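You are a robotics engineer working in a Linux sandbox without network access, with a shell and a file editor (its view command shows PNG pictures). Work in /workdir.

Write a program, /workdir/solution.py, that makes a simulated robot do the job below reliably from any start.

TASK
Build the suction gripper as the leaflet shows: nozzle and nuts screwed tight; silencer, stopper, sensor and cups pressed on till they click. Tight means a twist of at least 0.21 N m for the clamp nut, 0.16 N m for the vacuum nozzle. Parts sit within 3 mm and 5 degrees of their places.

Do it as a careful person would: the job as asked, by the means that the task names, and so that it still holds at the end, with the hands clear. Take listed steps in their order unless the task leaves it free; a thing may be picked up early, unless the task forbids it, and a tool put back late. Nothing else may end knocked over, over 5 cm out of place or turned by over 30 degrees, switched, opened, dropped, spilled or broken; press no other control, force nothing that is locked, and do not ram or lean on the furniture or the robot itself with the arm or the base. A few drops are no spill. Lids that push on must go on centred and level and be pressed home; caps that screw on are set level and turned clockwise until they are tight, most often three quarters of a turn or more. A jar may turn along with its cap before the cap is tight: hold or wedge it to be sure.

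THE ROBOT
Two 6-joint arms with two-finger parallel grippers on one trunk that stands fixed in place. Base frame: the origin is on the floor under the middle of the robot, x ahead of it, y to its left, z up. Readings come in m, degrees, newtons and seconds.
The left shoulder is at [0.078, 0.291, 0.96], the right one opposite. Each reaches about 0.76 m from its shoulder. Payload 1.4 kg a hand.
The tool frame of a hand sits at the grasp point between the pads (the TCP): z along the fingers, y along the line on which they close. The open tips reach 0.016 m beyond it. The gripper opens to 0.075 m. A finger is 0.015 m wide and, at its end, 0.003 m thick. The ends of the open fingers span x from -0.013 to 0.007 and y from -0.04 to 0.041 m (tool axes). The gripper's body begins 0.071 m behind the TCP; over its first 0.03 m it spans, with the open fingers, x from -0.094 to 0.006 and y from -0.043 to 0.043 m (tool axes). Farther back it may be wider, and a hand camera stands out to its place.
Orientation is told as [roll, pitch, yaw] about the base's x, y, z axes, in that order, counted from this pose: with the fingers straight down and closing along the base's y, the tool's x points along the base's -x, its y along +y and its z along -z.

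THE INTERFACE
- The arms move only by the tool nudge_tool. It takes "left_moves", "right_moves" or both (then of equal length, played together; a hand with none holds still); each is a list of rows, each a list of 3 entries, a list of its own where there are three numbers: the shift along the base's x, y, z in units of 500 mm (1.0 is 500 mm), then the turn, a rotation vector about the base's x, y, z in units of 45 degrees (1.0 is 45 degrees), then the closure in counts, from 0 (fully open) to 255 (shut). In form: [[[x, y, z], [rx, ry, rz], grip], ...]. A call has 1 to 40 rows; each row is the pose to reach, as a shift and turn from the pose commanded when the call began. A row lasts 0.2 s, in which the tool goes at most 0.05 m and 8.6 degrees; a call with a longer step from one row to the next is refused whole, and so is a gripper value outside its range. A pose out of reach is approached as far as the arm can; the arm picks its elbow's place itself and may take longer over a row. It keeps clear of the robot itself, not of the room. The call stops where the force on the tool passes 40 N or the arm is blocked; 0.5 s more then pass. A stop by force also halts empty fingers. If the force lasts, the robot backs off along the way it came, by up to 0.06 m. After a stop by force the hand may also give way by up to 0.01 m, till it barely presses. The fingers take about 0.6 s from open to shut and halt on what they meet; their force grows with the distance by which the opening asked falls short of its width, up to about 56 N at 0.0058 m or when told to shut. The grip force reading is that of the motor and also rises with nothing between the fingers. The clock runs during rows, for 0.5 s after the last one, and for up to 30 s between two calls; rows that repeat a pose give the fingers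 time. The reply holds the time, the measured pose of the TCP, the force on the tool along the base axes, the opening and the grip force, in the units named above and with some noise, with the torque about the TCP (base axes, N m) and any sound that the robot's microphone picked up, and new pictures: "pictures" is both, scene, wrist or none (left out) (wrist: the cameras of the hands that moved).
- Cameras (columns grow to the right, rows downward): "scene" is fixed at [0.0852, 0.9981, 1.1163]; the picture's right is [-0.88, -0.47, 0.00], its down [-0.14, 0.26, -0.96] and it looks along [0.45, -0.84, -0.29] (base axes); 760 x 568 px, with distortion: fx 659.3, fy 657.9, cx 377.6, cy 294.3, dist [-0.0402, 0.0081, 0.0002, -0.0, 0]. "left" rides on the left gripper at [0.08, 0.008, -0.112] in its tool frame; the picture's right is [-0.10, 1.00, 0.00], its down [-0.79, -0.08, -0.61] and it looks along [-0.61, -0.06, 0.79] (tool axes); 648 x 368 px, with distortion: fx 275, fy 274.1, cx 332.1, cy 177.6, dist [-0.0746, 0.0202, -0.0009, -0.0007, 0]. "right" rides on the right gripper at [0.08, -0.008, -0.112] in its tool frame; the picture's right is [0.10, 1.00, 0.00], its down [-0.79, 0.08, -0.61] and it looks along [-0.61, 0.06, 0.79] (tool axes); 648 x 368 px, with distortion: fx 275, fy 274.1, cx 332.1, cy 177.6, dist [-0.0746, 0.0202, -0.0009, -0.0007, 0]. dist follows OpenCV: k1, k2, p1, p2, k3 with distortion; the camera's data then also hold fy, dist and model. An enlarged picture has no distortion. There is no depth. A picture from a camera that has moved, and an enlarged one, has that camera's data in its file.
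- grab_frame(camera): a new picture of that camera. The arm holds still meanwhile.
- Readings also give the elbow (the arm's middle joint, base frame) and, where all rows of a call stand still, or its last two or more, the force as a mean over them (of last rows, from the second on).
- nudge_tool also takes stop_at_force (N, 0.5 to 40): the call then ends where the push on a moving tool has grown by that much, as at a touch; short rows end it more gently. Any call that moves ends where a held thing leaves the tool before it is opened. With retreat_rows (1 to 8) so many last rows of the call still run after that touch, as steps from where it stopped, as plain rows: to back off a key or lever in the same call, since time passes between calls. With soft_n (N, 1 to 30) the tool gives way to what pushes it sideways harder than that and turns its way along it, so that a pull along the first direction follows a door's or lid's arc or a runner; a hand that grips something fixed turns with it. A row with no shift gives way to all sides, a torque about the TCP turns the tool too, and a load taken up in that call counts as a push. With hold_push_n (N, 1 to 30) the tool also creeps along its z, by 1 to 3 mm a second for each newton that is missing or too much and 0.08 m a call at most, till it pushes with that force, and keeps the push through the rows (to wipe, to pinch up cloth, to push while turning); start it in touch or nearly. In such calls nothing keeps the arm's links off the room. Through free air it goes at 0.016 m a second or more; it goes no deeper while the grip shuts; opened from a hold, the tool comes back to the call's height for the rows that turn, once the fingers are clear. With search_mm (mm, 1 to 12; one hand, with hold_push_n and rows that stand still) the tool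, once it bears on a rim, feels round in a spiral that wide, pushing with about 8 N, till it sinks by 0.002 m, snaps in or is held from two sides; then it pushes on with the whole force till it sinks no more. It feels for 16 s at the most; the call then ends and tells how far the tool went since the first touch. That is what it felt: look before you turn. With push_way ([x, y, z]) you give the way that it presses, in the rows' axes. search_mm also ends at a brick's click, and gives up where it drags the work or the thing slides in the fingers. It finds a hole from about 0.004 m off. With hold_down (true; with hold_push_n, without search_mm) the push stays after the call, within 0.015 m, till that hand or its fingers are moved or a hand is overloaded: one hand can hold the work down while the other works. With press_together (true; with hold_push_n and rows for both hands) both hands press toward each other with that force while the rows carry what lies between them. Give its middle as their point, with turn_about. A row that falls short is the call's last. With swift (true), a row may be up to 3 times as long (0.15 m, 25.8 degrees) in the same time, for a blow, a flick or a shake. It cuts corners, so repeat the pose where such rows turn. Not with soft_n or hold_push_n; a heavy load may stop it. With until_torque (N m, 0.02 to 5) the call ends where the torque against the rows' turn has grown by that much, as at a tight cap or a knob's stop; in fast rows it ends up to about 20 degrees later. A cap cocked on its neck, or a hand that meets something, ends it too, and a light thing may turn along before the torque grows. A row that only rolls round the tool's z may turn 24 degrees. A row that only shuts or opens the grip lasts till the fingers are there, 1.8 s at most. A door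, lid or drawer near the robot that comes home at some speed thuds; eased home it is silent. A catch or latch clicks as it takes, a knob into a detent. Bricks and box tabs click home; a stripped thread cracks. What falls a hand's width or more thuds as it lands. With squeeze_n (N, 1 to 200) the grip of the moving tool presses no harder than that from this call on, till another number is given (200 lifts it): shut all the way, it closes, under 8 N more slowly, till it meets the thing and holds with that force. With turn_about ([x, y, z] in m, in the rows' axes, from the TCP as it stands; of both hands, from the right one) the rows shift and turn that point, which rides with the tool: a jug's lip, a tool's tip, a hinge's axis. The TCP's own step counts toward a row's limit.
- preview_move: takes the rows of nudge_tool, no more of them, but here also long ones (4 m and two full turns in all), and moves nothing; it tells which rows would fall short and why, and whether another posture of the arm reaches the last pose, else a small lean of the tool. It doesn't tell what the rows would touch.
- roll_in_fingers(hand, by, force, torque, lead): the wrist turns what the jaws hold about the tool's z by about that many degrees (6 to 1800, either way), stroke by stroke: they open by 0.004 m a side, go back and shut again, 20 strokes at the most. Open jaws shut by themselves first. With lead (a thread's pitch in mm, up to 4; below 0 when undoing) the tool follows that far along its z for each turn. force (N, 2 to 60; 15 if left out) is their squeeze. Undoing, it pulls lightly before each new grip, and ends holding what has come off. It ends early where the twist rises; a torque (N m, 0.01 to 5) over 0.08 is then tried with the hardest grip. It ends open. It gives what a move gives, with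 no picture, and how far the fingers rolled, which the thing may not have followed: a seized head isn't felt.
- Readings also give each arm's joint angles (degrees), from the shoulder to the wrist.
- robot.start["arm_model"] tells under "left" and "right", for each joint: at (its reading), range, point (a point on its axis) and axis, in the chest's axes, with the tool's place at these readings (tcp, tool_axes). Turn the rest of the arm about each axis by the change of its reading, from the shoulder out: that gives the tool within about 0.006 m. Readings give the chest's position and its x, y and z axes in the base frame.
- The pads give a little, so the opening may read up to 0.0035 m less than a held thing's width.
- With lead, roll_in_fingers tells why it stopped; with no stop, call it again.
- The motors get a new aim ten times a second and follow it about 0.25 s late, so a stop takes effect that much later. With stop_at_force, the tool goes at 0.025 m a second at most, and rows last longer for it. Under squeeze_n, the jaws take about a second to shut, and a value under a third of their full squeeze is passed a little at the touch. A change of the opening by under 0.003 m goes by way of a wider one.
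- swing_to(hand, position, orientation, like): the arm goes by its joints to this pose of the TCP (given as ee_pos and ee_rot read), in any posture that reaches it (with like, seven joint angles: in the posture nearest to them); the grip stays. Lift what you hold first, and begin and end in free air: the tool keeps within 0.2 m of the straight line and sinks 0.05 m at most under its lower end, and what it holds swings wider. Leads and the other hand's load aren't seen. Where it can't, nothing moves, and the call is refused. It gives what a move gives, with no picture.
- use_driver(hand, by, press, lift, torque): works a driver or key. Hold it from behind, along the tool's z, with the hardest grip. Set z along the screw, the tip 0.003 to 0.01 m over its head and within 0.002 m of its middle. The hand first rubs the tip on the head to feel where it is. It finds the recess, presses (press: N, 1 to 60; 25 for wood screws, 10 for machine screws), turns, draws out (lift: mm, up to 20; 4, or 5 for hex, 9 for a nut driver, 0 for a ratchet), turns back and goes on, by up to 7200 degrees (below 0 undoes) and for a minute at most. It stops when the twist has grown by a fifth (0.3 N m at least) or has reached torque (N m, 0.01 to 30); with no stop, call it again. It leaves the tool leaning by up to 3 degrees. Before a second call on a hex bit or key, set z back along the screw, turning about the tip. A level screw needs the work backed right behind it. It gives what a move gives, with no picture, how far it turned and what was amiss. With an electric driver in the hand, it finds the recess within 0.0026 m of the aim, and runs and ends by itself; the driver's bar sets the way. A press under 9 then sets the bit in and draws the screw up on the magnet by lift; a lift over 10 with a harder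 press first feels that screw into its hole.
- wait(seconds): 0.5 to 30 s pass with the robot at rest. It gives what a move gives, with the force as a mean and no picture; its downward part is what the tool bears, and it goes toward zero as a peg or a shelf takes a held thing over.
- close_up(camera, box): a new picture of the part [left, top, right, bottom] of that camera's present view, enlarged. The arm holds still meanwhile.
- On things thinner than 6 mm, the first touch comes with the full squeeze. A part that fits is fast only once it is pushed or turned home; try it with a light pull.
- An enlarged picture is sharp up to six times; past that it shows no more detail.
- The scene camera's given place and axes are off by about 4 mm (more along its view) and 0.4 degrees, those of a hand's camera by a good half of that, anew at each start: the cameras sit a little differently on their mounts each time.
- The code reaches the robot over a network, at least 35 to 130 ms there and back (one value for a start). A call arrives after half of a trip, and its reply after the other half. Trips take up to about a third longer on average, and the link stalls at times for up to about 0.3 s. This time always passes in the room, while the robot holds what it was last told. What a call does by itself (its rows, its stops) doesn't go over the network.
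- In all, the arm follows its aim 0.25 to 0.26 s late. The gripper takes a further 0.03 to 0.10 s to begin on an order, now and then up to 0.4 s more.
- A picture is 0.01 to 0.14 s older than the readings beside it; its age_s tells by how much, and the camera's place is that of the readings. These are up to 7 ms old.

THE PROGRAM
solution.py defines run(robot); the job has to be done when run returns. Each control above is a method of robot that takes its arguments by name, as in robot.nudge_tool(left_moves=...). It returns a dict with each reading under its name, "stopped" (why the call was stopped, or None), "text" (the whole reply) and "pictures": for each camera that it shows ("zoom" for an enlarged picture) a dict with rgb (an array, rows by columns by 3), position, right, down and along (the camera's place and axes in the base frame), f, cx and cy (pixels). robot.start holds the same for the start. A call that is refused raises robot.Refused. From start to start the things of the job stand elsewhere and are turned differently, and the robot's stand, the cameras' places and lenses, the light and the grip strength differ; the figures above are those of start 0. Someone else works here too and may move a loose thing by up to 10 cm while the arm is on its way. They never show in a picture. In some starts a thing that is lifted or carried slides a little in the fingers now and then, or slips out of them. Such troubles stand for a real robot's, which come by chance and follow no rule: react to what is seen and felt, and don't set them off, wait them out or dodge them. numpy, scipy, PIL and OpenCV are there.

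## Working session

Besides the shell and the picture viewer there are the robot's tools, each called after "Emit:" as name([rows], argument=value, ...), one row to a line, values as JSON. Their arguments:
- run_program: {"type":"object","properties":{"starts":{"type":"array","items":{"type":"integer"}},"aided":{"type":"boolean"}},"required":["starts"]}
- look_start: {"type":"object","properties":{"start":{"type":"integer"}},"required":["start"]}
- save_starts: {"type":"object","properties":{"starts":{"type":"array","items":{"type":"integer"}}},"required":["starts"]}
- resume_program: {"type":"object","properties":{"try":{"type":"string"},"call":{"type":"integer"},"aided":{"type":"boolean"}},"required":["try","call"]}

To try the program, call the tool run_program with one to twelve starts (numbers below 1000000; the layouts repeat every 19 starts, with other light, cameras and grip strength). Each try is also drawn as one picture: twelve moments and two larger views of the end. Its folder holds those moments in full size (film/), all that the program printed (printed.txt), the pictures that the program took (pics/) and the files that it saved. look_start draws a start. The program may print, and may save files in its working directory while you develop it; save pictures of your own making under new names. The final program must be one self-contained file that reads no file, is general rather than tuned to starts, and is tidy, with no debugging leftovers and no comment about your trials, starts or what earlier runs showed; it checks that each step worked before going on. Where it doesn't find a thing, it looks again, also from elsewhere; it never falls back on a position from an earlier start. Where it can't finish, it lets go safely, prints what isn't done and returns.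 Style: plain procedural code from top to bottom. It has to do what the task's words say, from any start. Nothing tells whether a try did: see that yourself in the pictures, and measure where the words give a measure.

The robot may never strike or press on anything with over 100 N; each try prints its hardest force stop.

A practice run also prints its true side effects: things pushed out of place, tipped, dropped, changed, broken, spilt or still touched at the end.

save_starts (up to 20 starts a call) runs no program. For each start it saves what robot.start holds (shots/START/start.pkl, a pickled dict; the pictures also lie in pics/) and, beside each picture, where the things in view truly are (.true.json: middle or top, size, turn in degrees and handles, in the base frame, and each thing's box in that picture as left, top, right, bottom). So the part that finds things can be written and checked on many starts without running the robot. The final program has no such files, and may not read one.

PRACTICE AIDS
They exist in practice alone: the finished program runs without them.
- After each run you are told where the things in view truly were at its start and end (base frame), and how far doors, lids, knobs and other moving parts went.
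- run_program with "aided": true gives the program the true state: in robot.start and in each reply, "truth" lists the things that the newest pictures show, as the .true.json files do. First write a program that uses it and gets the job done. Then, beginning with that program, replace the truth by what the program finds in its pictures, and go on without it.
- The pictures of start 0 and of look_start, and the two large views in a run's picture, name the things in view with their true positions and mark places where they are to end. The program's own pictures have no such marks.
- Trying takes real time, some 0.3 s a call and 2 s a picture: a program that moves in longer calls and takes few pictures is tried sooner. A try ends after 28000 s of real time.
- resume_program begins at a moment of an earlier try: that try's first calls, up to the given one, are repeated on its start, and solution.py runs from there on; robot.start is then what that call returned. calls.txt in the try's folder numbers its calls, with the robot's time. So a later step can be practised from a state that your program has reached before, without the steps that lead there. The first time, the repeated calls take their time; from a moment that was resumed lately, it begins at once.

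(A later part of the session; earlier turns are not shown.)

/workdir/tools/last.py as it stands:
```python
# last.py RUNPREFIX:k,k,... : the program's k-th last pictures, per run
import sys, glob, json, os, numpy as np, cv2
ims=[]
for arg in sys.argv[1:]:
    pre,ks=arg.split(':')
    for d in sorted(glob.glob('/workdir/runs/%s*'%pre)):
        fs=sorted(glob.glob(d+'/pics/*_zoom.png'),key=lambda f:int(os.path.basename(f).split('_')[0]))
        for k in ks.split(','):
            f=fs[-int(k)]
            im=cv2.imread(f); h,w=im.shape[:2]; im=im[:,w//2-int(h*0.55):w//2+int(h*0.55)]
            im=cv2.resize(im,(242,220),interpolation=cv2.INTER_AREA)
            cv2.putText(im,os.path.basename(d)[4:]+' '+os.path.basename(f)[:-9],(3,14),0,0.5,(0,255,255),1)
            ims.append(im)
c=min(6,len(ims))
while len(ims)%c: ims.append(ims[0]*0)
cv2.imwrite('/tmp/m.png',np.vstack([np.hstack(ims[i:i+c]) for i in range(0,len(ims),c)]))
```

View /tmp/m.png

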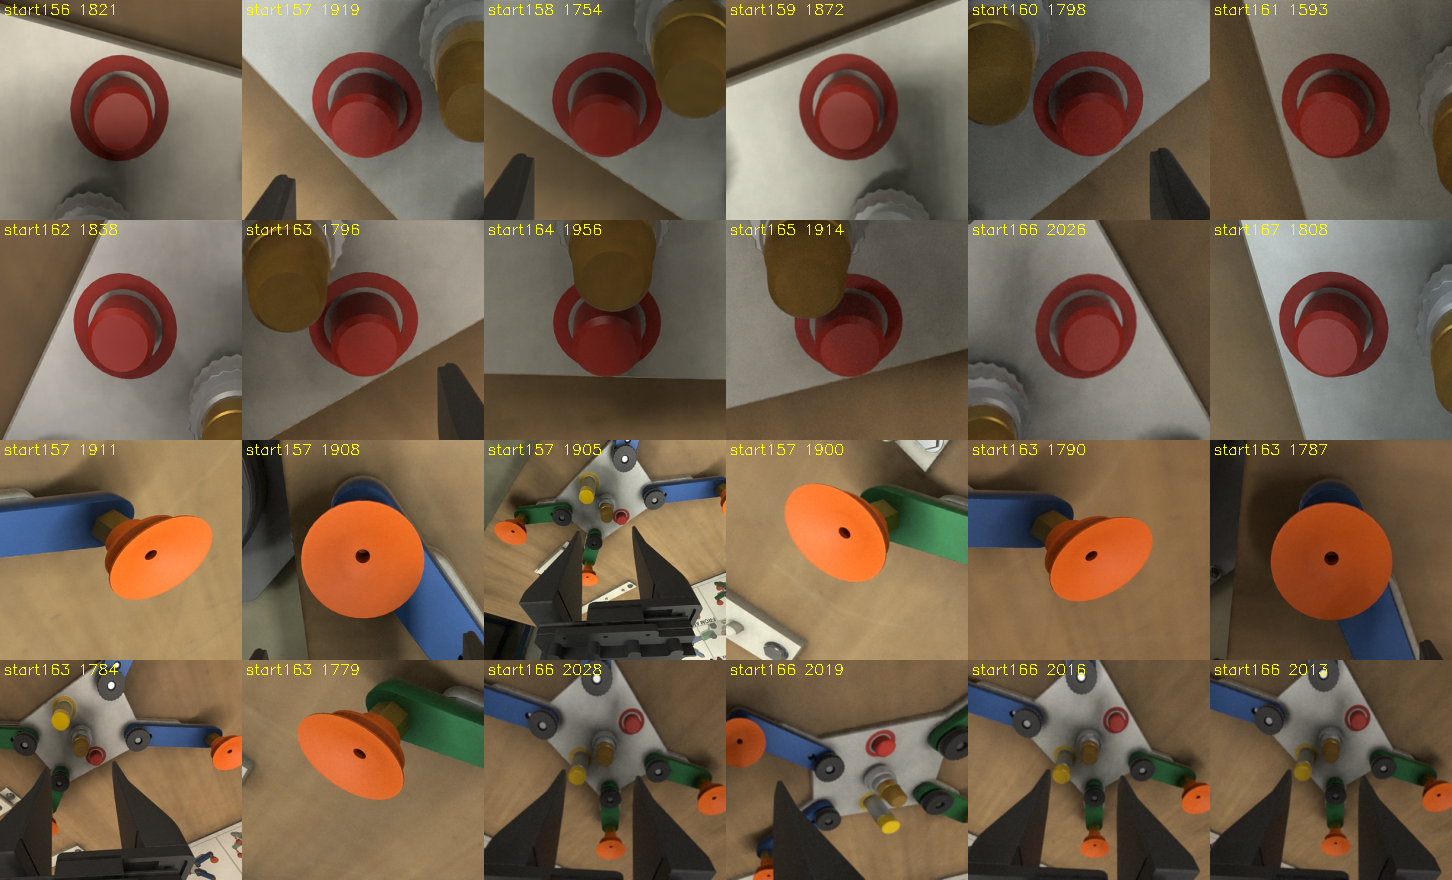

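```bash
cd /workdir && cp solution.py final_041.py
sed -n '/^def settle/,/^def press/p' solution.py; head -c 600 runs/041_start156/calls.txt; grep -c . runs/041_start156/calls.txt; grep -iv "nudge_tool$\|close_up$" runs/041_start*/calls.txt | cut -c1-200 | head -20
```

```text
def settle(hand, goal, point, across, height, tilt=0.8 * DEG, way=UP):
    """Works a point of the tool onto the line that runs that way through its goal, against the joints' stiction.
    Each joint is pushed harder or softer by how it answered."""
    gauge, boost = np.diag(1 / np.array([across, across, height, tilt, tilt, tilt])), np.zeros(6)
    gauge[:2, 2] = -way[:2] / way[2] / across
    for attempt in range(20):
        change, miss = correction(hand, goal, point, gauge)
        if miss < 1 + attempt / 8 + (attempt > 14) * MM / across:
            return
        boost += np.clip((change - inch(hand, change, boost)) * np.sign(change), -0.3 * DEG, 0.15 * DEG)
    arms[hand]["adrift"] = True
    raise Trouble("the %s arm does not come to its place" % hand)


def set_grip(hand, opening, squeeze=200):
    arms[hand]["grip"] = int(np.clip(round(255 * (1 - opening / 0.075)), 0, 255))
    play(hand, [arms[hand]["command"]] * 2, squeeze_n=squeeze)


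def press(hand, goal, point, forces):
1 0.9 s swing_to
2 0.9 s close_up
3 1.8 s swing_to
4 1.9 s close_up
5 5.5 s nudge_tool
6 6.9 s nudge_tool
7 10.8 s nudge_tool
8 10.8 s close_up
9 11.0 s close_up
10 15.0 s nudge_tool
11 15.0 s close_up
12 19.5 s nudge_tool
13 19.5 s close_up
14 23.8 s nudge_tool
15 23.9 s close_up
16 29.8 s nudge_tool
17 29.9 s close_up
18 33.8 s nudge_tool
19 33.8 s close_up
20 37.3 s nudge_tool
21 37.3 s close_up
22 42.6 s nudge_tool
23 42.6 s close_up
24 45.7 s nudge_tool
25 45.8 s close_up
26 50.2 s nudge_tool
27 54.9 s nudge_tool
28 56.2 s nudge_tool
29 56.3 s close_up
30 60.9 s nudge_tool
31 60.9 s close1749
runs/041_start156/calls.txt:1 0.9 s swing_to
runs/041_start156/calls.txt:3 1.8 s swing_to
runs/041_start156/calls.txt:1374 2669.2 s swing_to
runs/041_start157/calls.txt:1 0.8 s swing_to
runs/041_start157/calls.txt:3 1.8 s swing_to
runs/041_start158/calls.txt:1 0.9 s swing_to
runs/041_start158/calls.txt:3 1.8 s swing_to
runs/041_start158/calls.txt:532 1020.3 s swing_to
runs/041_start159/calls.txt:1 0.9 s swing_to
runs/041_start159/calls.txt:3 1.8 s swing_to
runs/041_start160/calls.txt:1 0.9 s swing_to
runs/041_start160/calls.txt:3 1.8 s swing_to
runs/041_start161/calls.txt:1 0.9 s swing_to
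runs/041_start161/calls.txt:3 1.8 s swing_to
runs/041_start162/calls.txt:1 0.8 s swing_to
runs/041_start162/calls.txt:3 1.8 s swing_to
runs/041_start162/calls.txt:158 349.2 s swing_to
runs/041_start162/calls.txt:1637 3092.6 s swing_to
runs/041_start163/calls.txt:1 0.8 s swing_to
runs/041_start163/calls.txt:3 1.8 s swing_to
```

Emit:
run_program(starts=[168,169,170,171,172,173,174,175,176,177,178,179])

```text
start 168: the program ran to its end; ended at 3233 s after 1654 calls; force stops 0; side effects: none; picture: runs/042_start168/film.png
truly, at the start (base frame, m): hub plate middle [0.482, 0.06, 0.759], turned -15.0 degrees; long arm middle [0.621, 0.253, 0.76], turned 103.0 degrees; long arm middle [0.486, 0.43, 0.76], turned -153.0 degrees; short arm middle [0.757, 0.341, 0.76], turned -126.0 degrees; short arm middle [0.371, 0.242, 0.76], turned 25.0 degrees; clamp nut middle [0.487, 0.291, 0.747], turned 157.0 degrees; suction cup middle [0.691, -0.434, 0.753], turned 19.0 degrees; clamp nut middle [0.465, 0.35, 0.747], turned 132.0 degrees; suction cup middle [0.433, -0.379, 0.753], turned 0.0 degrees; clamp nut middle [0.418, -0.088, 0.747], turned 81.0 degrees; suction cup middle [0.634, -0.089, 0.753], turned 11.0 degrees; clamp nut middle [0.476, -0.124, 0.747], turned 104.0 degrees; suction cup middle [0.347, -0.176, 0.753], turned -50.0 degrees; vacuum nozzle middle [0.662, -0.18, 0.757], turned 60.0 degrees; silencer middle [0.526, -0.159, 0.752], turned -18.0 degrees; sheet sensor middle [0.376, -0.326, 0.769], turned 125.0 degrees
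truly, at the end (base frame, m): hub plate middle [0.422, 0.177, 0.759], turned -1.0 degrees; long arm middle [0.33, 0.119, 0.772], turned -147.0 degrees; long arm middle [0.333, 0.241, 0.772], turned 143.0 degrees; short arm middle [0.511, 0.123, 0.772], turned -37.0 degrees; short arm middle [0.514, 0.228, 0.772], turned 34.0 degrees; clamp nut middle [0.371, 0.213, 0.773], turned 74.0 degrees; suction cup middle [0.537, 0.103, 0.795], turned 104.0 degrees; clamp nut middle [0.485, 0.142, 0.773], turned 72.0 degrees; suction cup middle [0.29, 0.093, 0.795], turned 75.0 degrees; clamp nut middle [0.487, 0.21, 0.773], turned 118.0 degrees; suction cup middle [0.295, 0.27, 0.795], turned 60.0 degrees; clamp nut middle [0.369, 0.145, 0.773], turned 93.0 degrees; suction cup middle [0.541, 0.246, 0.795], turned 4.0 degrees; vacuum nozzle middle [0.428, 0.177, 0.769], turned 136.0 degrees; silencer middle [0.428, 0.177, 0.791], turned 2.0 degrees; sheet sensor middle [0.427, 0.14, 0.771], turned -157.0 degrees
The suction gripper is built.

start 169: the program ran to its end; ended at 3275 s after 1724 calls; force stops 0; side effects: none; picture: runs/042_start169/film.png
truly, at the start (base frame, m): hub plate middle [0.531, 0.03, 0.759], turned 90.0 degrees; long arm middle [0.69, 0.204, 0.76], turned -149.0 degrees; long arm middle [0.568, 0.34, 0.76], turned -156.0 degrees; short arm middle [0.383, 0.229, 0.76], turned -29.0 degrees; short arm middle [0.34, 0.336, 0.76], turned 99.0 degrees; clamp nut middle [0.513, 0.201, 0.747], turned -47.0 degrees; suction cup middle [0.406, -0.097, 0.753], turned -23.0 degrees; clamp nut middle [0.367, -0.015, 0.747], turned 114.0 degrees; suction cup middle [0.29, -0.251, 0.753], turned -95.0 degrees; clamp nut middle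 [0.305, 0.068, 0.747], turned 47.0 degrees; suction cup middle [0.291, -0.369, 0.753], turned -145.0 degrees; clamp nut middle [0.32, -0.089, 0.747], turned 101.0 degrees; suction cup middle [0.531, -0.251, 0.754], turned 99.0 degrees; vacuum nozzle middle [0.652, -0.214, 0.757], turned 89.0 degrees; silencer middle [0.571, -0.149, 0.752], turned 20.0 degrees; sheet sensor middle [0.478, -0.258, 0.769], turned 118.0 degrees
truly, at the end (base frame, m): hub plate middle [0.415, 0.172, 0.759], turned 116.0 degrees; long arm middle [0.4, 0.064, 0.772], turned -99.0 degrees; long arm middle [0.51, 0.118, 0.772], turned -29.0 degrees; short arm middle [0.422, 0.277, 0.772], turned 81.0 degrees; short arm middle [0.327, 0.23, 0.772], turned 151.0 degrees; suction cup middle [0.427, 0.309, 0.795], turned 29.0 degrees; clamp nut middle [0.407, 0.111, 0.773], turned 129.0 degrees; suction cup middle [0.551, 0.095, 0.795], turned -42.0 degrees; clamp nut middle [0.356, 0.215, 0.773], turned 38.0 degrees; clamp nut middle [0.417, 0.245, 0.773], turned 127.0 degrees; suction cup middle [0.299, 0.246, 0.795], turned 113.0 degrees; vacuum nozzle middle [0.412, 0.178, 0.769], turned 179.0 degrees; silencer middle [0.412, 0.178, 0.791], turned 77.0 degrees; sheet sensor middle [0.445, 0.194, 0.771], turned -145.0 degrees; blanking stopper middle [0.379, 0.161, 0.754], turned -68.0 degrees
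The suction gripper is built.

start 170: the program ran to its end; ended at 3157 s after 1575 calls; force stops 0; side effects: none; picture: runs/042_start170/film.png
truly, at the start (base frame, m): hub plate middle [0.499, 0.146, 0.759], turned -88.0 degrees; long arm middle [0.46, 0.493, 0.76], turned 94.0 degrees; long arm middle [0.436, 0.301, 0.76], turned 13.0 degrees; short arm middle [0.251, 0.219, 0.76], turned -70.0 degrees; short arm middle [0.257, 0.408, 0.76], turned 38.0 degrees; clamp nut middle [0.347, 0.164, 0.747], turned -126.0 degrees; suction cup middle [0.428, -0.238, 0.753], turned 50.0 degrees; clamp nut middle [0.336, 0.105, 0.747], turned 142.0 degrees; suction cup middle [0.282, 0.015, 0.753], turned -156.0 degrees; clamp nut middle [0.554, 0.289, 0.747], turned -81.0 degrees; suction cup middle [0.472, -0.01, 0.753], turned -24.0 degrees; clamp nut middle [0.237, -0.214, 0.747], turned -110.0 degrees; suction cup middle [0.43, -0.328, 0.753], turned -108.0 degrees; vacuum nozzle middle [0.354, -0.366, 0.757], turned -50.0 degrees; silencer middle [0.34, 0.042, 0.752], turned -145.0 degrees; sheet sensor middle [0.285, 0.129, 0.769], turned 78.0 degrees
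truly, at the end (base frame, m): hub plate middle [0.446, 0.185, 0.759], turned -95.0 degrees; long arm middle [0.392, 0.28, 0.772], turned 120.0 degrees; long arm middle [0.514, 0.27, 0.772], turned 51.0 degrees; short arm middle [0.491, 0.09, 0.772], turned -60.0 degrees; short arm middle [0.386, 0.098, 0.772], turned -130.0 degrees; clamp nut middle [0.416, 0.239, 0.773], turned -132.0 degrees; suction cup middle [0.365, 0.073, 0.795], turned 95.0 degrees; clamp nut middle [0.484, 0.234, 0.773], turned 133.0 degrees; suction cup middle [0.544, 0.307, 0.795], turned -48.0 degrees; clamp nut middle [0.475, 0.118, 0.773], turned 136.0 degrees; suction cup middle [0.368, 0.321, 0.795], turned 105.0 degrees; clamp nut middle [0.407, 0.124, 0.773], turned -81.0 degrees; suction cup middle [0.507, 0.062, 0.795], turned -61.0 degrees; vacuum nozzle middle [0.445, 0.179, 0.769], turned 77.0 degrees; silencer middle [0.445, 0.179, 0.791], turned -68.0 degrees; sheet sensor middle [0.409, 0.182, 0.771], turned 114.0 degrees
Beginning again: the cup is no longer where it was
The suction gripper is built.

start 171: the program ran to its end; ended at 3075 s after 1596 calls; force stops 0; side effects: none; picture: runs/042_start171/film.png
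truly, at the start (base frame, m): hub plate middle [0.505, 0.158, 0.759], turned -90.0 degrees; long arm middle [0.502, 0.387, 0.76], turned -55.0 degrees; long arm middle [0.622, 0.521, 0.76], turned 39.0 degrees; short arm middle [0.658, 0.353, 0.76], turned 107.0 degrees; short arm middle [0.393, 0.513, 0.76], turned -112.0 degrees; clamp nut middle [0.615, 0.265, 0.747], turned -91.0 degrees; suction cup middle [0.467, -0.007, 0.753], turned 65.0 degrees; clamp nut middle [0.415, 0.421, 0.747], turned 28.0 degrees; suction cup middle [0.507, -0.095, 0.753], turned 131.0 degrees; clamp nut middle [0.386, 0.199, 0.747], turned -148.0 degrees; suction cup middle [0.6, -0.375, 0.753], turned 167.0 degrees; clamp nut middle [0.493, -0.211, 0.747], turned -66.0 degrees; suction cup middle [0.562, 0.006, 0.753], turned 153.0 degrees; vacuum nozzle middle [0.661, 0.103, 0.757], turned -27.0 degrees; silencer middle [0.326, -0.089, 0.752], turned -123.0 degrees; sheet sensor middle [0.436, -0.26, 0.769], turned -118.0 degrees
truly, at the end (base frame, m): hub plate middle [0.451, 0.181, 0.759], turned -100.0 degrees; long arm middle [0.527, 0.258, 0.772], turned 45.0 degrees; long arm middle [0.407, 0.28, 0.772], turned 115.0 degrees; short arm middle [0.486, 0.081, 0.772], turned -66.0 degrees; short arm middle [0.383, 0.1, 0.772], turned -135.0 degrees; clamp nut middle [0.427, 0.237, 0.773], turned -117.0 degrees; suction cup middle [0.387, 0.323, 0.795], turned -167.0 degrees; clamp nut middle [0.494, 0.225, 0.773], turned -21.0 degrees; suction cup middle [0.36, 0.077, 0.795], turned 151.0 degrees; clamp nut middle [0.473, 0.111, 0.773], turned 154.0 degrees; suction cup middle [0.561, 0.292, 0.795], turned 180.0 degrees; clamp nut middle [0.406, 0.123, 0.773], turned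 -57.0 degrees; suction cup middle [0.499, 0.052, 0.795], turned 160.0 degrees; vacuum nozzle middle [0.45, 0.174, 0.769], turned -27.0 degrees; silencer middle [0.45, 0.174, 0.791], turned -91.0 degrees; sheet sensor middle [0.413, 0.181, 0.771], turned -36.0 degrees
The suction gripper is built.

start 172: the program ran to its end; ended at 3378 s after 1736 calls; force stops 0; side effects: none; picture: runs/042_start172/film.png
truly, at the start (base frame, m): hub plate middle [0.437, 0.085, 0.759], turned 87.0 degrees; long arm middle [0.732, 0.371, 0.76], turned 20.0 degrees; long arm middle [0.623, 0.216, 0.76], turned 108.0 degrees; short arm middle [0.449, 0.304, 0.76], turned 29.0 degrees; short arm middle [0.512, 0.399, 0.76], turned 4.0 degrees; clamp nut middle [0.283, 0.255, 0.747], turned 91.0 degrees; suction cup middle [0.635, 0.103, 0.753], turned -50.0 degrees; clamp nut middle [0.313, 0.408, 0.747], turned -78.0 degrees; suction cup middle [0.484, -0.121, 0.753], turned 26.0 degrees; clamp nut middle [0.283, 0.078, 0.747], turned -135.0 degrees; suction cup middle [0.319, -0.28, 0.753], turned 171.0 degrees; clamp nut middle [0.29, -0.11, 0.747], turned 66.0 degrees; suction cup middle [0.461, -0.305, 0.753], turned 68.0 degrees; vacuum nozzle middle [0.658, -0.031, 0.757], turned 114.0 degrees; silencer middle [0.424, -0.217, 0.752], turned 35.0 degrees; sheet sensor middle [0.293, -0.214, 0.769], turned 9.0 degrees
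truly, at the end (base frame, m): hub plate middle [0.421, 0.105, 0.759], turned 76.0 degrees; long arm middle [0.34, 0.032, 0.772], turned -139.0 degrees; long arm middle [0.459, 0.003, 0.772], turned -69.0 degrees; short arm middle [0.392, 0.206, 0.772], turned 111.0 degrees; short arm middle [0.494, 0.182, 0.772], turned 41.0 degrees; clamp nut middle [0.469, 0.16, 0.773], turned 73.0 degrees; suction cup middle [0.38, 0.236, 0.795], turned -46.0 degrees; clamp nut middle [0.376, 0.063, 0.773], turned -168.0 degrees; clamp nut middle [0.442, 0.047, 0.773], turned -167.0 degrees; clamp nut middle [0.403, 0.176, 0.773], turned 97.0 degrees; suction cup middle [0.304, 0.0, 0.795], turned 116.0 degrees; vacuum nozzle middle [0.423, 0.112, 0.769], turned 171.0 degrees; silencer middle [0.423, 0.112, 0.791], turned 71.0 degrees; sheet sensor middle [0.459, 0.103, 0.771], turned 56.0 degrees; blanking stopper middle [0.387, 0.12, 0.754], turned 96.0 degrees
The suction gripper is built.

start 173: the program ran to its end; ended at 3157 s after 1584 calls; force stops 0; side effects: none; picture: runs/042_start173/film.png
truly, at the start (base frame, m): hub plate middle [0.555, 0.071, 0.759], turned 166.0 degrees; long arm middle [0.508, 0.214, 0.76], turned -1.0 degrees; long arm middle [0.547, 0.409, 0.76], turned 97.0 degrees; short arm middle [0.665, 0.3, 0.76], turned 85.0 degrees; short arm middle [0.561, 0.276, 0.76], turned -25.0 degrees; clamp nut middle [0.42, 0.27, 0.747], turned -26.0 degrees; suction cup middle [0.657, -0.086, 0.753], turned -92.0 degrees; clamp nut middle [0.443, 0.329, 0.747], turned -67.0 degrees; suction cup middle [0.679, -0.204, 0.753], turned -135.0 degrees; clamp nut middle [0.395, 0.061, 0.747], turned 101.0 degrees; suction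 cup middle [0.34, -0.176, 0.753], turned 169.0 degrees; clamp nut middle [0.505, -0.088, 0.747], turned -75.0 degrees; suction cup middle [0.492, -0.359, 0.753], turned 85.0 degrees; vacuum nozzle middle [0.383, -0.048, 0.757], turned -162.0 degrees; silencer middle [0.507, -0.292, 0.752], turned 167.0 degrees; sheet sensor middle [0.483, -0.204, 0.769], turned 128.0 degrees
truly, at the end (base frame, m): hub plate middle [0.42, 0.129, 0.759], turned 155.0 degrees; long arm middle [0.528, 0.145, 0.772], turned 10.0 degrees; long arm middle [0.475, 0.034, 0.772], turned -61.0 degrees; short arm middle [0.316, 0.12, 0.772], turned -170.0 degrees; short arm middle [0.361, 0.215, 0.772], turned 119.0 degrees; clamp nut middle [0.482, 0.137, 0.773], turned -38.0 degrees; suction cup middle [0.498, -0.007, 0.795], turned -94.0 degrees; clamp nut middle [0.452, 0.076, 0.773], turned -122.0 degrees; suction cup middle [0.575, 0.153, 0.795], turned -61.0 degrees; clamp nut middle [0.348, 0.125, 0.773], turned 77.0 degrees; suction cup middle [0.345, 0.243, 0.795], turned -141.0 degrees; clamp nut middle [0.377, 0.187, 0.773], turned -82.0 degrees; suction cup middle [0.284, 0.114, 0.795], turned 156.0 degrees; vacuum nozzle middle [0.415, 0.131, 0.769], turned -117.0 degrees; silencer middle [0.415, 0.131, 0.791], turned -149.0 degrees; sheet sensor middle [0.43, 0.165, 0.771], turned -164.0 degrees
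Beginning again: the long is no longer where it was
The suction gripper is built.

start 174: the program ran to its end; ended at 3208 s after 1705 calls; force stops 0; side effects: none; picture: runs/042_start174/film.png
truly, at the start (base frame, m): hub plate middle [0.437, -0.034, 0.759], turned -110.0 degrees; long arm middle [0.608, 0.114, 0.76], turned 106.0 degrees; long arm middle [0.509, 0.321, 0.76], turned 13.0 degrees; short arm middle [0.464, 0.203, 0.76], turned 58.0 degrees; short arm middle [0.3, 0.316, 0.76], turned 15.0 degrees; clamp nut middle [0.295, 0.18, 0.747], turned 59.0 degrees; suction cup middle [0.467, -0.421, 0.753], turned 137.0 degrees; clamp nut middle [0.467, -0.197, 0.747], turned 173.0 degrees; suction cup middle [0.604, -0.548, 0.753], turned -129.0 degrees; clamp nut middle [0.264, -0.155, 0.747], turned -110.0 degrees; suction cup middle [0.604, -0.102, 0.753], turned -79.0 degrees; clamp nut middle [0.283, 0.033, 0.747], turned 98.0 degrees; suction cup middle [0.33, -0.317, 0.753], turned -104.0 degrees; vacuum nozzle middle [0.268, -0.3, 0.757], turned 86.0 degrees; silencer middle [0.631, -0.285, 0.752], turned 147.0 degrees; sheet sensor middle [0.575, -0.012, 0.769], turned -79.0 degrees
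truly, at the end (base frame, m): hub plate middle [0.382, -0.013, 0.759], turned -100.0 degrees; long arm middle [0.338, 0.087, 0.772], turned 115.0 degrees; long arm middle [0.459, 0.065, 0.772], turned 44.0 degrees; short arm middle [0.417, -0.112, 0.772], turned -66.0 degrees; short arm middle [0.314, -0.093, 0.772], turned -135.0 degrees; clamp nut middle [0.425, 0.032, 0.773], turned 65.0 degrees; suction cup middle [0.431, -0.142, 0.795], turned 171.0 degrees; clamp nut middle [0.337, -0.07, 0.773], turned 176.0 degrees; suction cup middle [0.492, 0.099, 0.795], turned -57.0 degrees; clamp nut middle [0.404, -0.082, 0.773], turned -161.0 degrees; suction cup middle [0.318, 0.131, 0.795], turned -38.0 degrees; clamp nut middle [0.358, 0.044, 0.773], turned 62.0 degrees; suction cup middle [0.291, -0.116, 0.795], turned -60.0 degrees; vacuum nozzle middle [0.381, -0.019, 0.769], turned 64.0 degrees; silencer middle [0.381, -0.019, 0.791], turned -164.0 degrees; sheet sensor middle [0.345, -0.012, 0.771], turned -90.0 degrees
Beginning again: the long is no longer where it was
The suction gripper is built.

start 175: the program ran to its end; ended at 3650 s after 1980 calls; force stops 0; side effects: none; picture: runs/042_start175/film.png
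truly, at the start (base frame, m): hub plate middle [0.567, 0.177, 0.759], turned 8.0 degrees; long arm middle [0.712, 0.494, 0.76], turned -166.0 degrees; long arm middle [0.489, 0.424, 0.76], turned 117.0 degrees; short arm middle [0.365, 0.349, 0.76], turned 82.0 degrees; short arm middle [0.348, 0.547, 0.76], turned 99.0 degrees; clamp nut middle [0.404, 0.44, 0.747], turned -133.0 degrees; suction cup middle [0.68, -0.136, 0.753], turned -15.0 degrees; clamp nut middle [0.649, 0.336, 0.747], turned 38.0 degrees; suction cup middle [0.447, 0.034, 0.753], turned -178.0 degrees; clamp nut middle [0.361, -0.227, 0.747], turned 42.0 degrees; suction cup middle [0.344, -0.156, 0.753], turned -19.0 degrees; clamp nut middle [0.353, 0.164, 0.747], turned 174.0 degrees; suction cup middle [0.7, -0.297, 0.753], turned 147.0 degrees; vacuum nozzle middle [0.689, -0.055, 0.757], turned -45.0 degrees; silencer middle [0.54, -0.271, 0.752], turned 131.0 degrees; sheet sensor middle [0.493, -0.227, 0.769], turned -145.0 degrees
truly, at the end (base frame, m): hub plate middle [0.445, 0.245, 0.759], turned 58.0 degrees; long arm middle [0.345, 0.201, 0.772], turned -158.0 degrees; long arm middle [0.448, 0.136, 0.772], turned -88.0 degrees; short arm middle [0.449, 0.35, 0.772], turned 93.0 degrees; short arm middle [0.538, 0.293, 0.772], turned 22.0 degrees; clamp nut middle [0.388, 0.22, 0.773], turned -145.0 degrees; suction cup middle [0.45, 0.088, 0.795], turned 33.0 degrees; clamp nut middle [0.446, 0.183, 0.773], turned -7.0 degrees; suction cup middle [0.301, 0.184, 0.795], turned -145.0 degrees; clamp nut middle [0.451, 0.318, 0.773], turned 114.0 degrees; suction cup middle [0.447, 0.382, 0.795], turned 54.0 degrees; clamp nut middle [0.508, 0.281, 0.773], turned -173.0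 degrees; suction cup middle [0.568, 0.306, 0.795], turned -116.0 degrees; vacuum nozzle middle [0.448, 0.25, 0.769], turned 36.0 degrees; silencer middle [0.448, 0.25, 0.791], turned -136.0 degrees; sheet sensor middle [0.48, 0.231, 0.771], turned -58.0 degrees
Beginning again: the left arm was stopped: stopped in row 11 (left hand): the held thing left the tool; the commanded pose is now the measured one
The suction gripper is built.

start 176: the program ran to its end; ended at 3333 s after 1766 calls; force stops 0; side effects: none; picture: runs/042_start176/film.png
truly, at the start (base frame, m): hub plate middle [0.594, 0.015, 0.759], turned -90.0 degrees; long arm middle [0.692, 0.378, 0.76], turned -97.0 degrees; long arm middle [0.439, 0.332, 0.76], turned 104.0 degrees; short arm middle [0.543, 0.255, 0.76], turned -54.0 degrees; short arm middle [0.412, 0.486, 0.76], turned -113.0 degrees; clamp nut middle [0.537, 0.156, 0.747], turned 3.0 degrees; suction cup middle [0.549, -0.26, 0.753], turned 86.0 degrees; clamp nut middle [0.468, -0.029, 0.747], turned -71.0 degrees; suction cup middle [0.51, -0.378, 0.753], turned -112.0 degrees; clamp nut middle [0.33, 0.241, 0.747], turned -11.0 degrees; suction cup middle [0.47, -0.278, 0.753], turned 118.0 degrees; clamp nut middle [0.493, -0.159, 0.747], turned 46.0 degrees; suction cup middle [0.322, -0.201, 0.753], turned 105.0 degrees; vacuum nozzle middle [0.458, 0.04, 0.757], turned 143.0 degrees; silencer middle [0.315, 0.006, 0.752], turned -154.0 degrees; sheet sensor middle [0.442, 0.219, 0.769], turned -3.0 degrees
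truly, at the end (base frame, m): hub plate middle [0.4, 0.038, 0.759], turned -97.0 degrees; long arm middle [0.471, 0.121, 0.772], turned 48.0 degrees; long arm middle [0.349, 0.135, 0.772], turned 119.0 degrees; short arm middle [0.442, -0.058, 0.772], turned -62.0 degrees; short arm middle [0.337, -0.046, 0.772], turned -132.0 degrees; clamp nut middle [0.44, 0.086, 0.773], turned -56.0 degrees; suction cup middle [0.326, 0.177, 0.795], turned 141.0 degrees; clamp nut middle [0.359, -0.022, 0.773], turned -39.0 degrees; suction cup middle [0.503, 0.157, 0.795], turned -76.0 degrees; clamp nut middle [0.372, 0.094, 0.773], turned -83.0 degrees; suction cup middle [0.457, -0.087, 0.795], turned 143.0 degrees; clamp nut middle [0.427, -0.029, 0.773], turned 42.0 degrees; suction cup middle [0.316, -0.07, 0.795], turned 120.0 degrees; vacuum nozzle middle [0.399, 0.032, 0.769], turned 72.0 degrees; silencer middle [0.399, 0.032, 0.791], turned -102.0 degrees; sheet sensor middle [0.363, 0.036, 0.771], turned -92.0 degrees
The suction gripper is built.

start 177: the program ran to its end; ended at 3203 s after 1609 calls; force stops 0; side effects: none; picture: runs/042_start177/film.png
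truly, at the start (base frame, m): hub plate middle [0.439, 0.013, 0.759], turned -23.0 degrees; long arm middle [0.466, 0.229, 0.76], turned 96.0 degrees; long arm middle [0.263, 0.202, 0.76], turned 76.0 degrees; short arm middle [0.463, 0.457, 0.76], turned 71.0 degrees; short arm middle [0.625, 0.309, 0.76], turned 121.0 degrees; clamp nut middle [0.334, 0.346, 0.747], turned 118.0 degrees; suction cup middle [0.441, -0.362, 0.753], turned -110.0 degrees; clamp nut middle [0.402, 0.182, 0.747], turned 168.0 degrees; suction cup middle [0.649, -0.345, 0.753], turned -35.0 degrees; clamp nut middle [0.385, 0.282, 0.747], turned 128.0 degrees; suction cup middle [0.431, -0.155, 0.753], turned 149.0 degrees; clamp nut middle [0.296, -0.237, 0.747], turned -175.0 degrees; suction cup middle [0.61, -0.433, 0.753], turned 121.0 degrees; vacuum nozzle middle [0.524, -0.309, 0.757], turned 92.0 degrees; silencer middle [0.275, -0.083, 0.752], turned -145.0 degrees; sheet sensor middle [0.468, -0.296, 0.769], turned 17.0 degrees
truly, at the end (base frame, m): hub plate middle [0.392, -0.002, 0.759], turned -87.0 degrees; long arm middle [0.447, 0.092, 0.772], turned 59.0 degrees; long arm middle [0.325, 0.084, 0.772], turned 129.0 degrees; short arm middle [0.345, -0.097, 0.772], turned -120.0 degrees; short arm middle [0.45, -0.09, 0.772], turned -51.0 degrees; clamp nut middle [0.423, 0.051, 0.773], turned 58.0 degrees; suction cup middle [0.329, -0.125, 0.795], turned -63.0 degrees; clamp nut middle [0.355, 0.047, 0.773], turned 120.0 degrees; clamp nut middle [0.43, -0.064, 0.773], turned 77.0 degrees; suction cup middle [0.471, -0.115, 0.795], turned 147.0 degrees; clamp nut middle [0.362, -0.069, 0.773], turned -161.0 degrees; suction cup middle [0.296, 0.121, 0.795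], turned -162.0 degrees; vacuum nozzle middle [0.393, -0.009, 0.769], turned 134.0 degrees; silencer middle [0.393, -0.009, 0.791], turned -152.0 degrees; sheet sensor middle [0.356, -0.011, 0.771], turned 109.0 degrees; blanking stopper middle [0.429, -0.006, 0.754], turned 17.0 degrees
The suction gripper is built.

start 178: the program ran to its end; ended at 3414 s after 1805 calls; force stops 0; side effects: none; picture: runs/042_start178/film.png
truly, at the start (base frame, m): hub plate middle [0.557, 0.081, 0.759], turned 22.0 degrees; long arm middle [0.737, 0.327, 0.76], turned -17.0 degrees; long arm middle [0.381, 0.285, 0.76], turned -59.0 degrees; short arm middle [0.623, 0.308, 0.76], turned 94.0 degrees; short arm middle [0.542, 0.441, 0.76], turned 112.0 degrees; clamp nut middle [0.391, -0.016, 0.747], turned -172.0 degrees; suction cup middle [0.471, -0.092, 0.753], turned 19.0 degrees; clamp nut middle [0.534, -0.137, 0.747], turned 146.0 degrees; suction cup middle [0.392, -0.322, 0.753], turned -130.0 degrees; clamp nut middle [0.561, 0.292, 0.747], turned -154.0 degrees; suction cup middle [0.545, -0.207, 0.753], turned -154.0 degrees; clamp nut middle [0.381, -0.108, 0.747], turned 161.0 degrees; suction cup middle [0.549, -0.299, 0.753], turned -69.0 degrees; vacuum nozzle middle [0.477, -0.359, 0.757], turned 28.0 degrees; silencer middle [0.717, -0.056, 0.752], turned 94.0 degrees; sheet sensor middle [0.623, -0.078, 0.769], turned 180.0 degrees
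truly, at the end (base frame, m): hub plate middle [0.444, 0.159, 0.759], turned 86.0 degrees; long arm middle [0.376, 0.073, 0.772], turned -129.0 degrees; long arm middle [0.498, 0.064, 0.772], turned -59.0 degrees; short arm middle [0.504, 0.246, 0.772], turned 50.0 degrees; short arm middle [0.398, 0.253, 0.772], turned 121.0 degrees; clamp nut middle [0.474, 0.105, 0.773], turned 156.0 degrees; suction cup middle [0.347, 0.036, 0.795], turned 40.0 degrees; clamp nut middle [0.483, 0.221, 0.773], turned -123.0 degrees; suction cup middle [0.522, 0.023, 0.795], turned -97.0 degrees; clamp nut middle [0.415, 0.226, 0.773], turned 161.0 degrees; suction cup middle [0.381, 0.281, 0.795], turned 162.0 degrees; clamp nut middle [0.406, 0.11, 0.773], turned -104.0 degrees; suction cup middle [0.524, 0.271, 0.795], turned 0.0 degrees; vacuum nozzle middle [0.445, 0.165, 0.769], turned 36.0 degrees; silencer middle [0.445, 0.165, 0.791], turned 151.0 degrees; sheet sensor middle [0.481, 0.162, 0.771], turned -139.0 degrees
Beginning again: the nut is no longer where it was
The suction gripper is built.

start 179: the program ran to its end; ended at 3414 s after 1702 calls; force stops 0; side effects: none; picture: runs/042_start179/film.png
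truly, at the start (base frame, m): hub plate middle [0.407, 0.048, 0.759], turned -88.0 degrees; long arm middle [0.497, 0.291, 0.76], turned 21.0 degrees; long arm middle [0.394, 0.407, 0.76], turned -103.0 degrees; short arm middle [0.296, 0.35, 0.76], turned -133.0 degrees; short arm middle [0.327, 0.22, 0.76], turned 148.0 degrees; clamp nut middle [0.618, 0.152, 0.747], turned -56.0 degrees; suction cup middle [0.354, -0.112, 0.753], turned -166.0 degrees; clamp nut middle [0.262, 0.085, 0.747], turned 46.0 degrees; suction cup middle [0.412, -0.358, 0.753], turned 151.0 degrees; clamp nut middle [0.278, -0.032, 0.747], turned -41.0 degrees; suction cup middle [0.586, -0.246, 0.753], turned -111.0 degrees; clamp nut middle [0.422, -0.158, 0.747], turned 0.0 degrees; suction cup middle [0.246, -0.195, 0.753], turned -25.0 degrees; vacuum nozzle middle [0.586, -0.048, 0.757], turned -51.0 degrees; silencer middle [0.563, 0.024, 0.752], turned -40.0 degrees; sheet sensor middle [0.534, -0.113, 0.769], turned -27.0 degrees
truly, at the end (base frame, m): hub plate middle [0.376, 0.026, 0.759], turned -86.0 degrees; long arm middle [0.431, 0.121, 0.772], turned 59.0 degrees; long arm middle [0.309, 0.112, 0.772], turned 129.0 degrees; short arm middle [0.331, -0.068, 0.772], turned -121.0 degrees; short arm middle [0.436, -0.061, 0.772], turned -51.0 degrees; clamp nut middle [0.407, 0.08, 0.773], turned -105.0 degrees; suction cup middle [0.456, -0.086, 0.795], turned 133.0 degrees; suction cup middle [0.314, -0.096, 0.795], turned -164.0 degrees; clamp nut middle [0.339, 0.075, 0.773], turned -81.0 degrees; suction cup middle [0.279, 0.149, 0.795], turned -47.0 degrees; clamp nut middle [0.347, -0.041, 0.773], turned 21.0 degrees; vacuum nozzle middle [0.377, 0.019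, 0.769], turned -36.0 degrees; silencer middle [0.377, 0.019, 0.791], turned -48.0 degrees; sheet sensor middle [0.34, 0.017, 0.771], turned -43.0 degrees; blanking stopper middle [0.414, 0.022, 0.754], turned 123.0 degrees
Beginning again: the cup is no longer where it was
The suction gripper is built.
```

```bash
cd /workdir && cat > /tmp/l.py <<'EOF'
import glob, os, json, numpy as np, cv2
ims=[]
def add(d,f):
    im=cv2.imread(f); h,w=im.shape[:2]; im=cv2.resize(im[:,w//2-int(h*0.55):w//2+int(h*0.55)],(198,180),interpolation=cv2.INTER_AREA)
    cv2.putText(im,d[-3:]+' '+os.path.basename(f)[:-9],(3,14),0,0.5,(0,255,255),1); ims.append(im)
def files(d): return sorted(glob.glob(d+'/pics/*_zoom.png'),key=lambda f:int(os.path.basename(f).split('_')[0]))
def orange(f):
    im=cv2.imread(f); h,w=im.shape[:2]; H=cv2.cvtColor(im[h//3:2*h//3,w//2-h//6:w//2+h//6],cv2.COLOR_BGR2HSV)
    return ((H[...,0]>5)&(H[...,0]<15)&(H[...,1]>170)&(H[...,2]>130)).mean()
for d in sorted(glob.glob('runs/042*')): add(d,files(d)[-3])
for d in ['runs/042_start%d'%s for s in (169,172,177,179)]+['runs/041_start157','runs/041_start163']:
    for f in [f for f in files(d)[-22:] if orange(f)>0.15][-4:]: add(d,f)
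for s in (169,179):
    d='runs/042_start%d'%s
    for k in (2,8): add(d,files(d)[-k])
while len(ims)%8: ims.append(ims[0]*0)
cv2.imwrite('/tmp/m.png',np.vstack([np.hstack(ims[i:i+8]) for i in range(0,len(ims),8)]))
EOF
python3 /tmp/l.py; cmp solution.py final_041.py && cmp solution.py runs/042_start179/solution.py && echo same; grep -c "open(\|pickle\|truth" solution.py; cat runs/04[12]_start*/printed.txt | cut -c1-200 | sed 's/row [0-9]*/row N/' | sort | uniq -c
```

```text
same
0
      3 Beginning again: the cup is no longer where it was
      2 Beginning again: the left arm does not come to its place
      3 Beginning again: the left arm was stopped: stopped in row N (left hand): the held thing left the tool; the commanded pose is now the measured one
      3 Beginning again: the long is no longer where it was
      2 Beginning again: the nut is no longer where it was
      1 Beginning again: the right arm was stopped: stopped in row N (right hand): the held thing left the tool; the commanded pose is now the measured one
      1 Beginning again: the short does not go on
      2 Beginning again: the short is no longer where it was
     24 The suction gripper is built.
```

View /tmp/m.png

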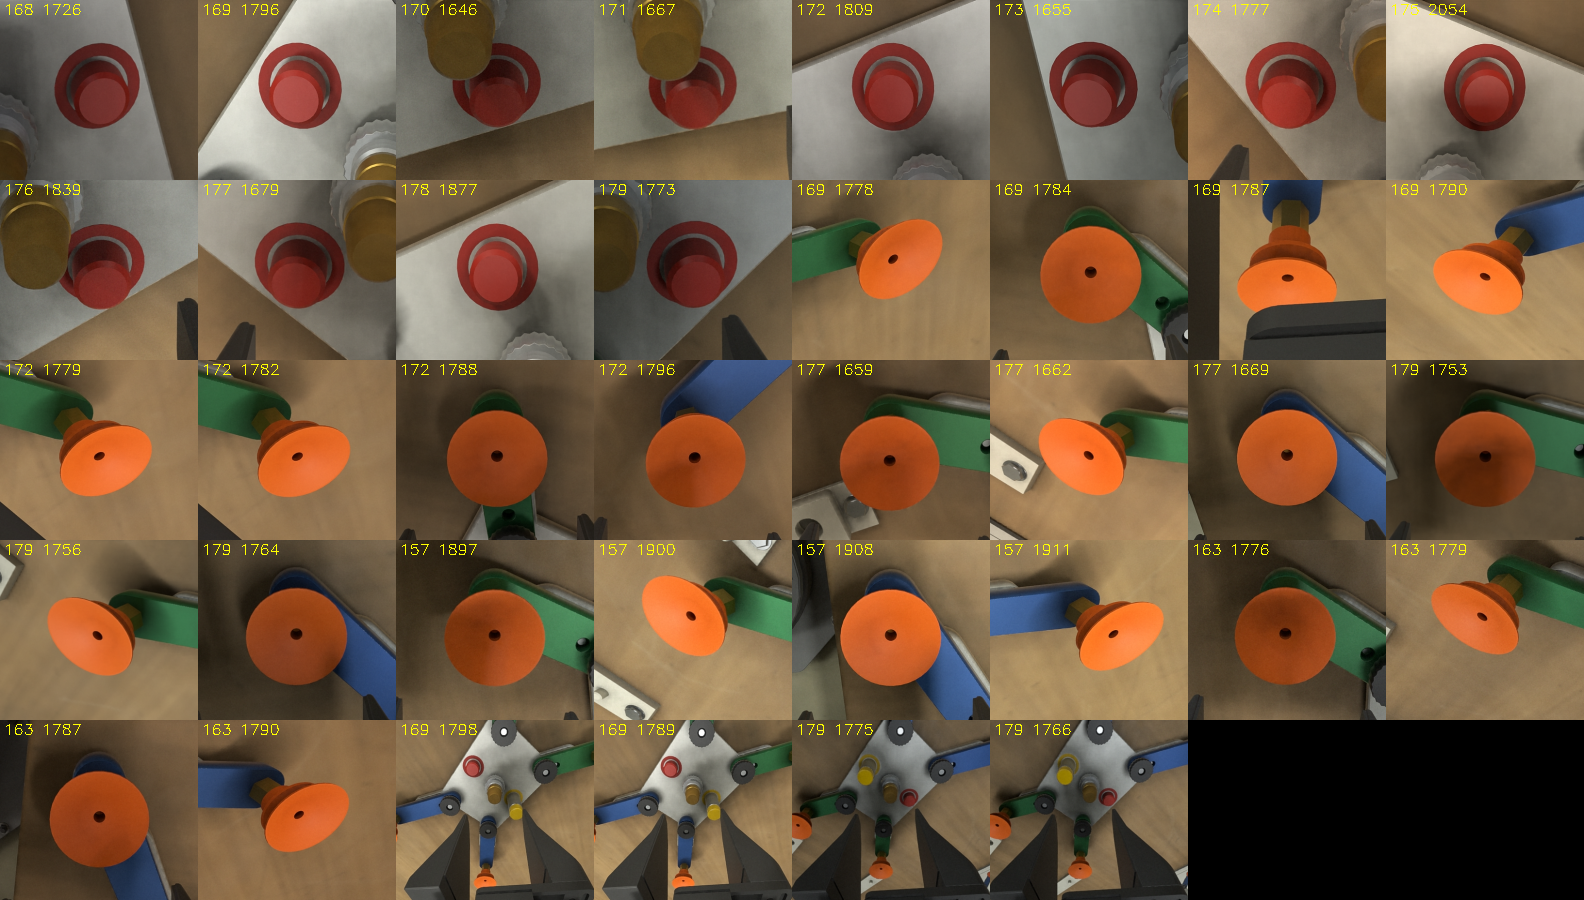

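View /workdir/runs/042_start175/film.png

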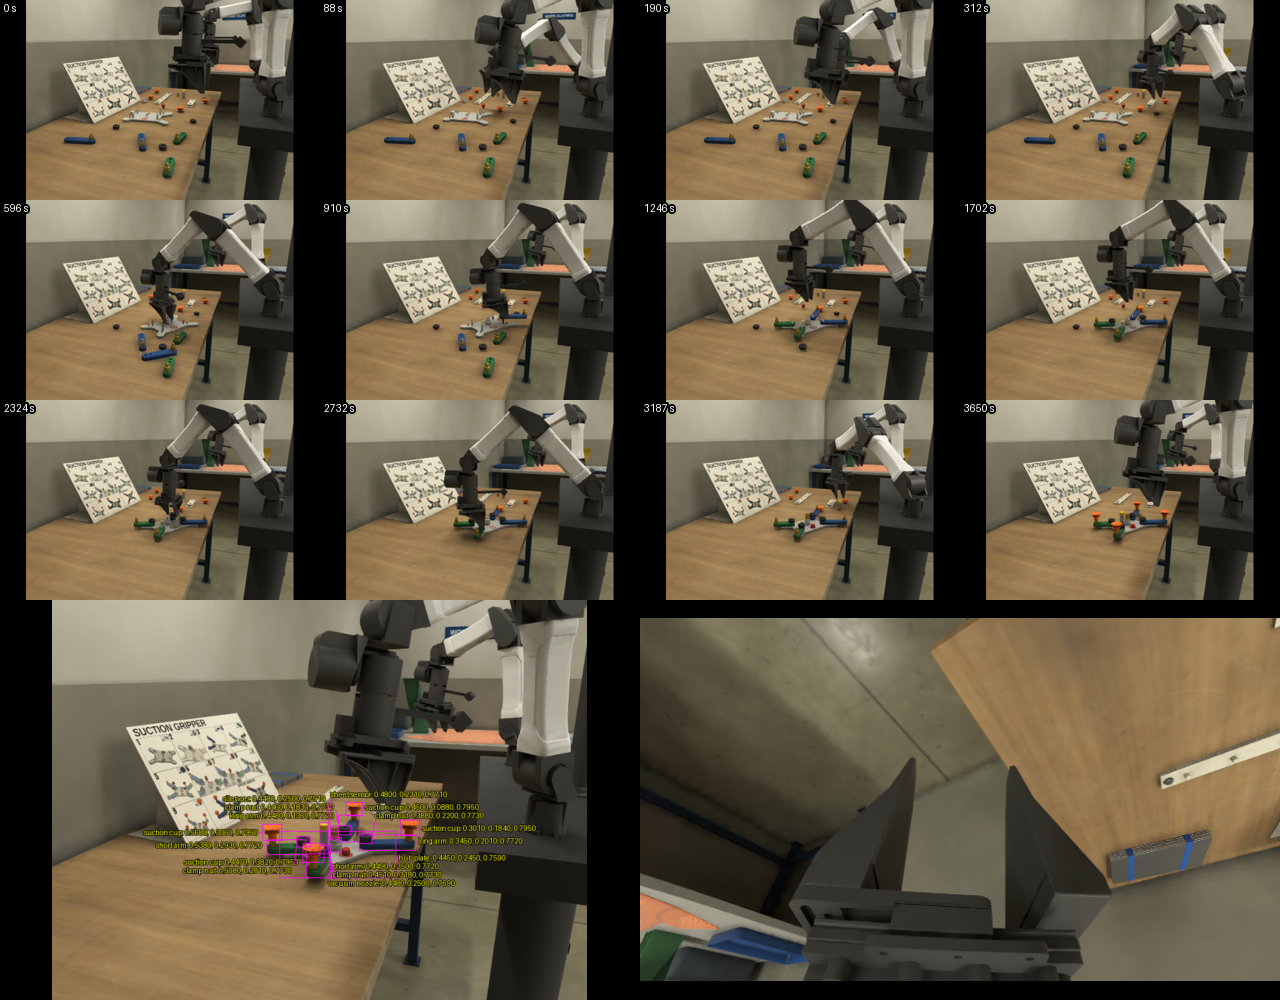

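```bash
cd /workdir && python3 tools/last.py 042_start172:7,8,9,10 042_start177:7,8,9,10 042_start179:7,8,9,10
```

```text
(no output)
```

View /tmp/m.png

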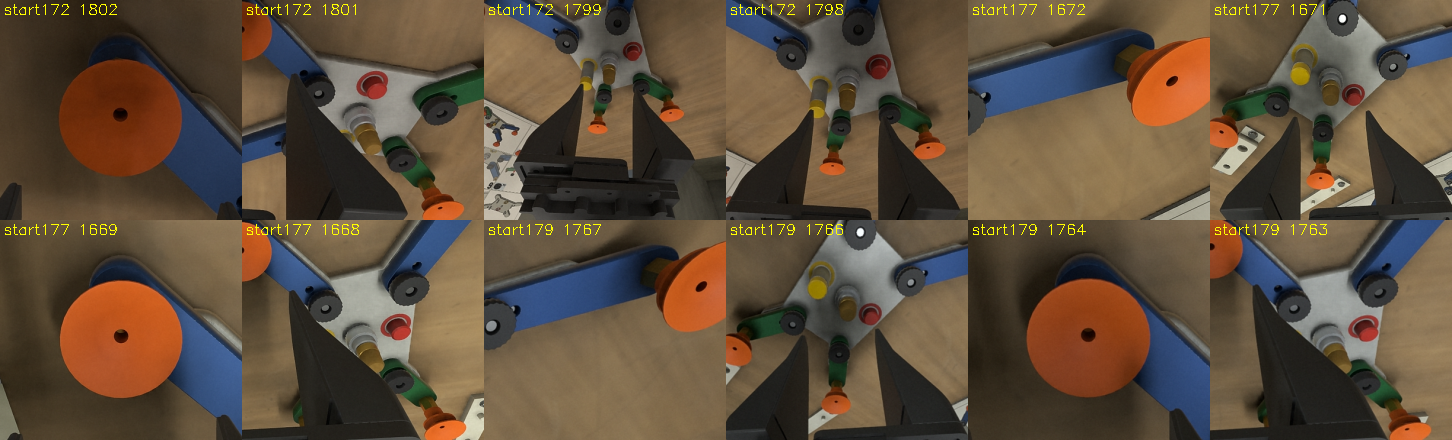

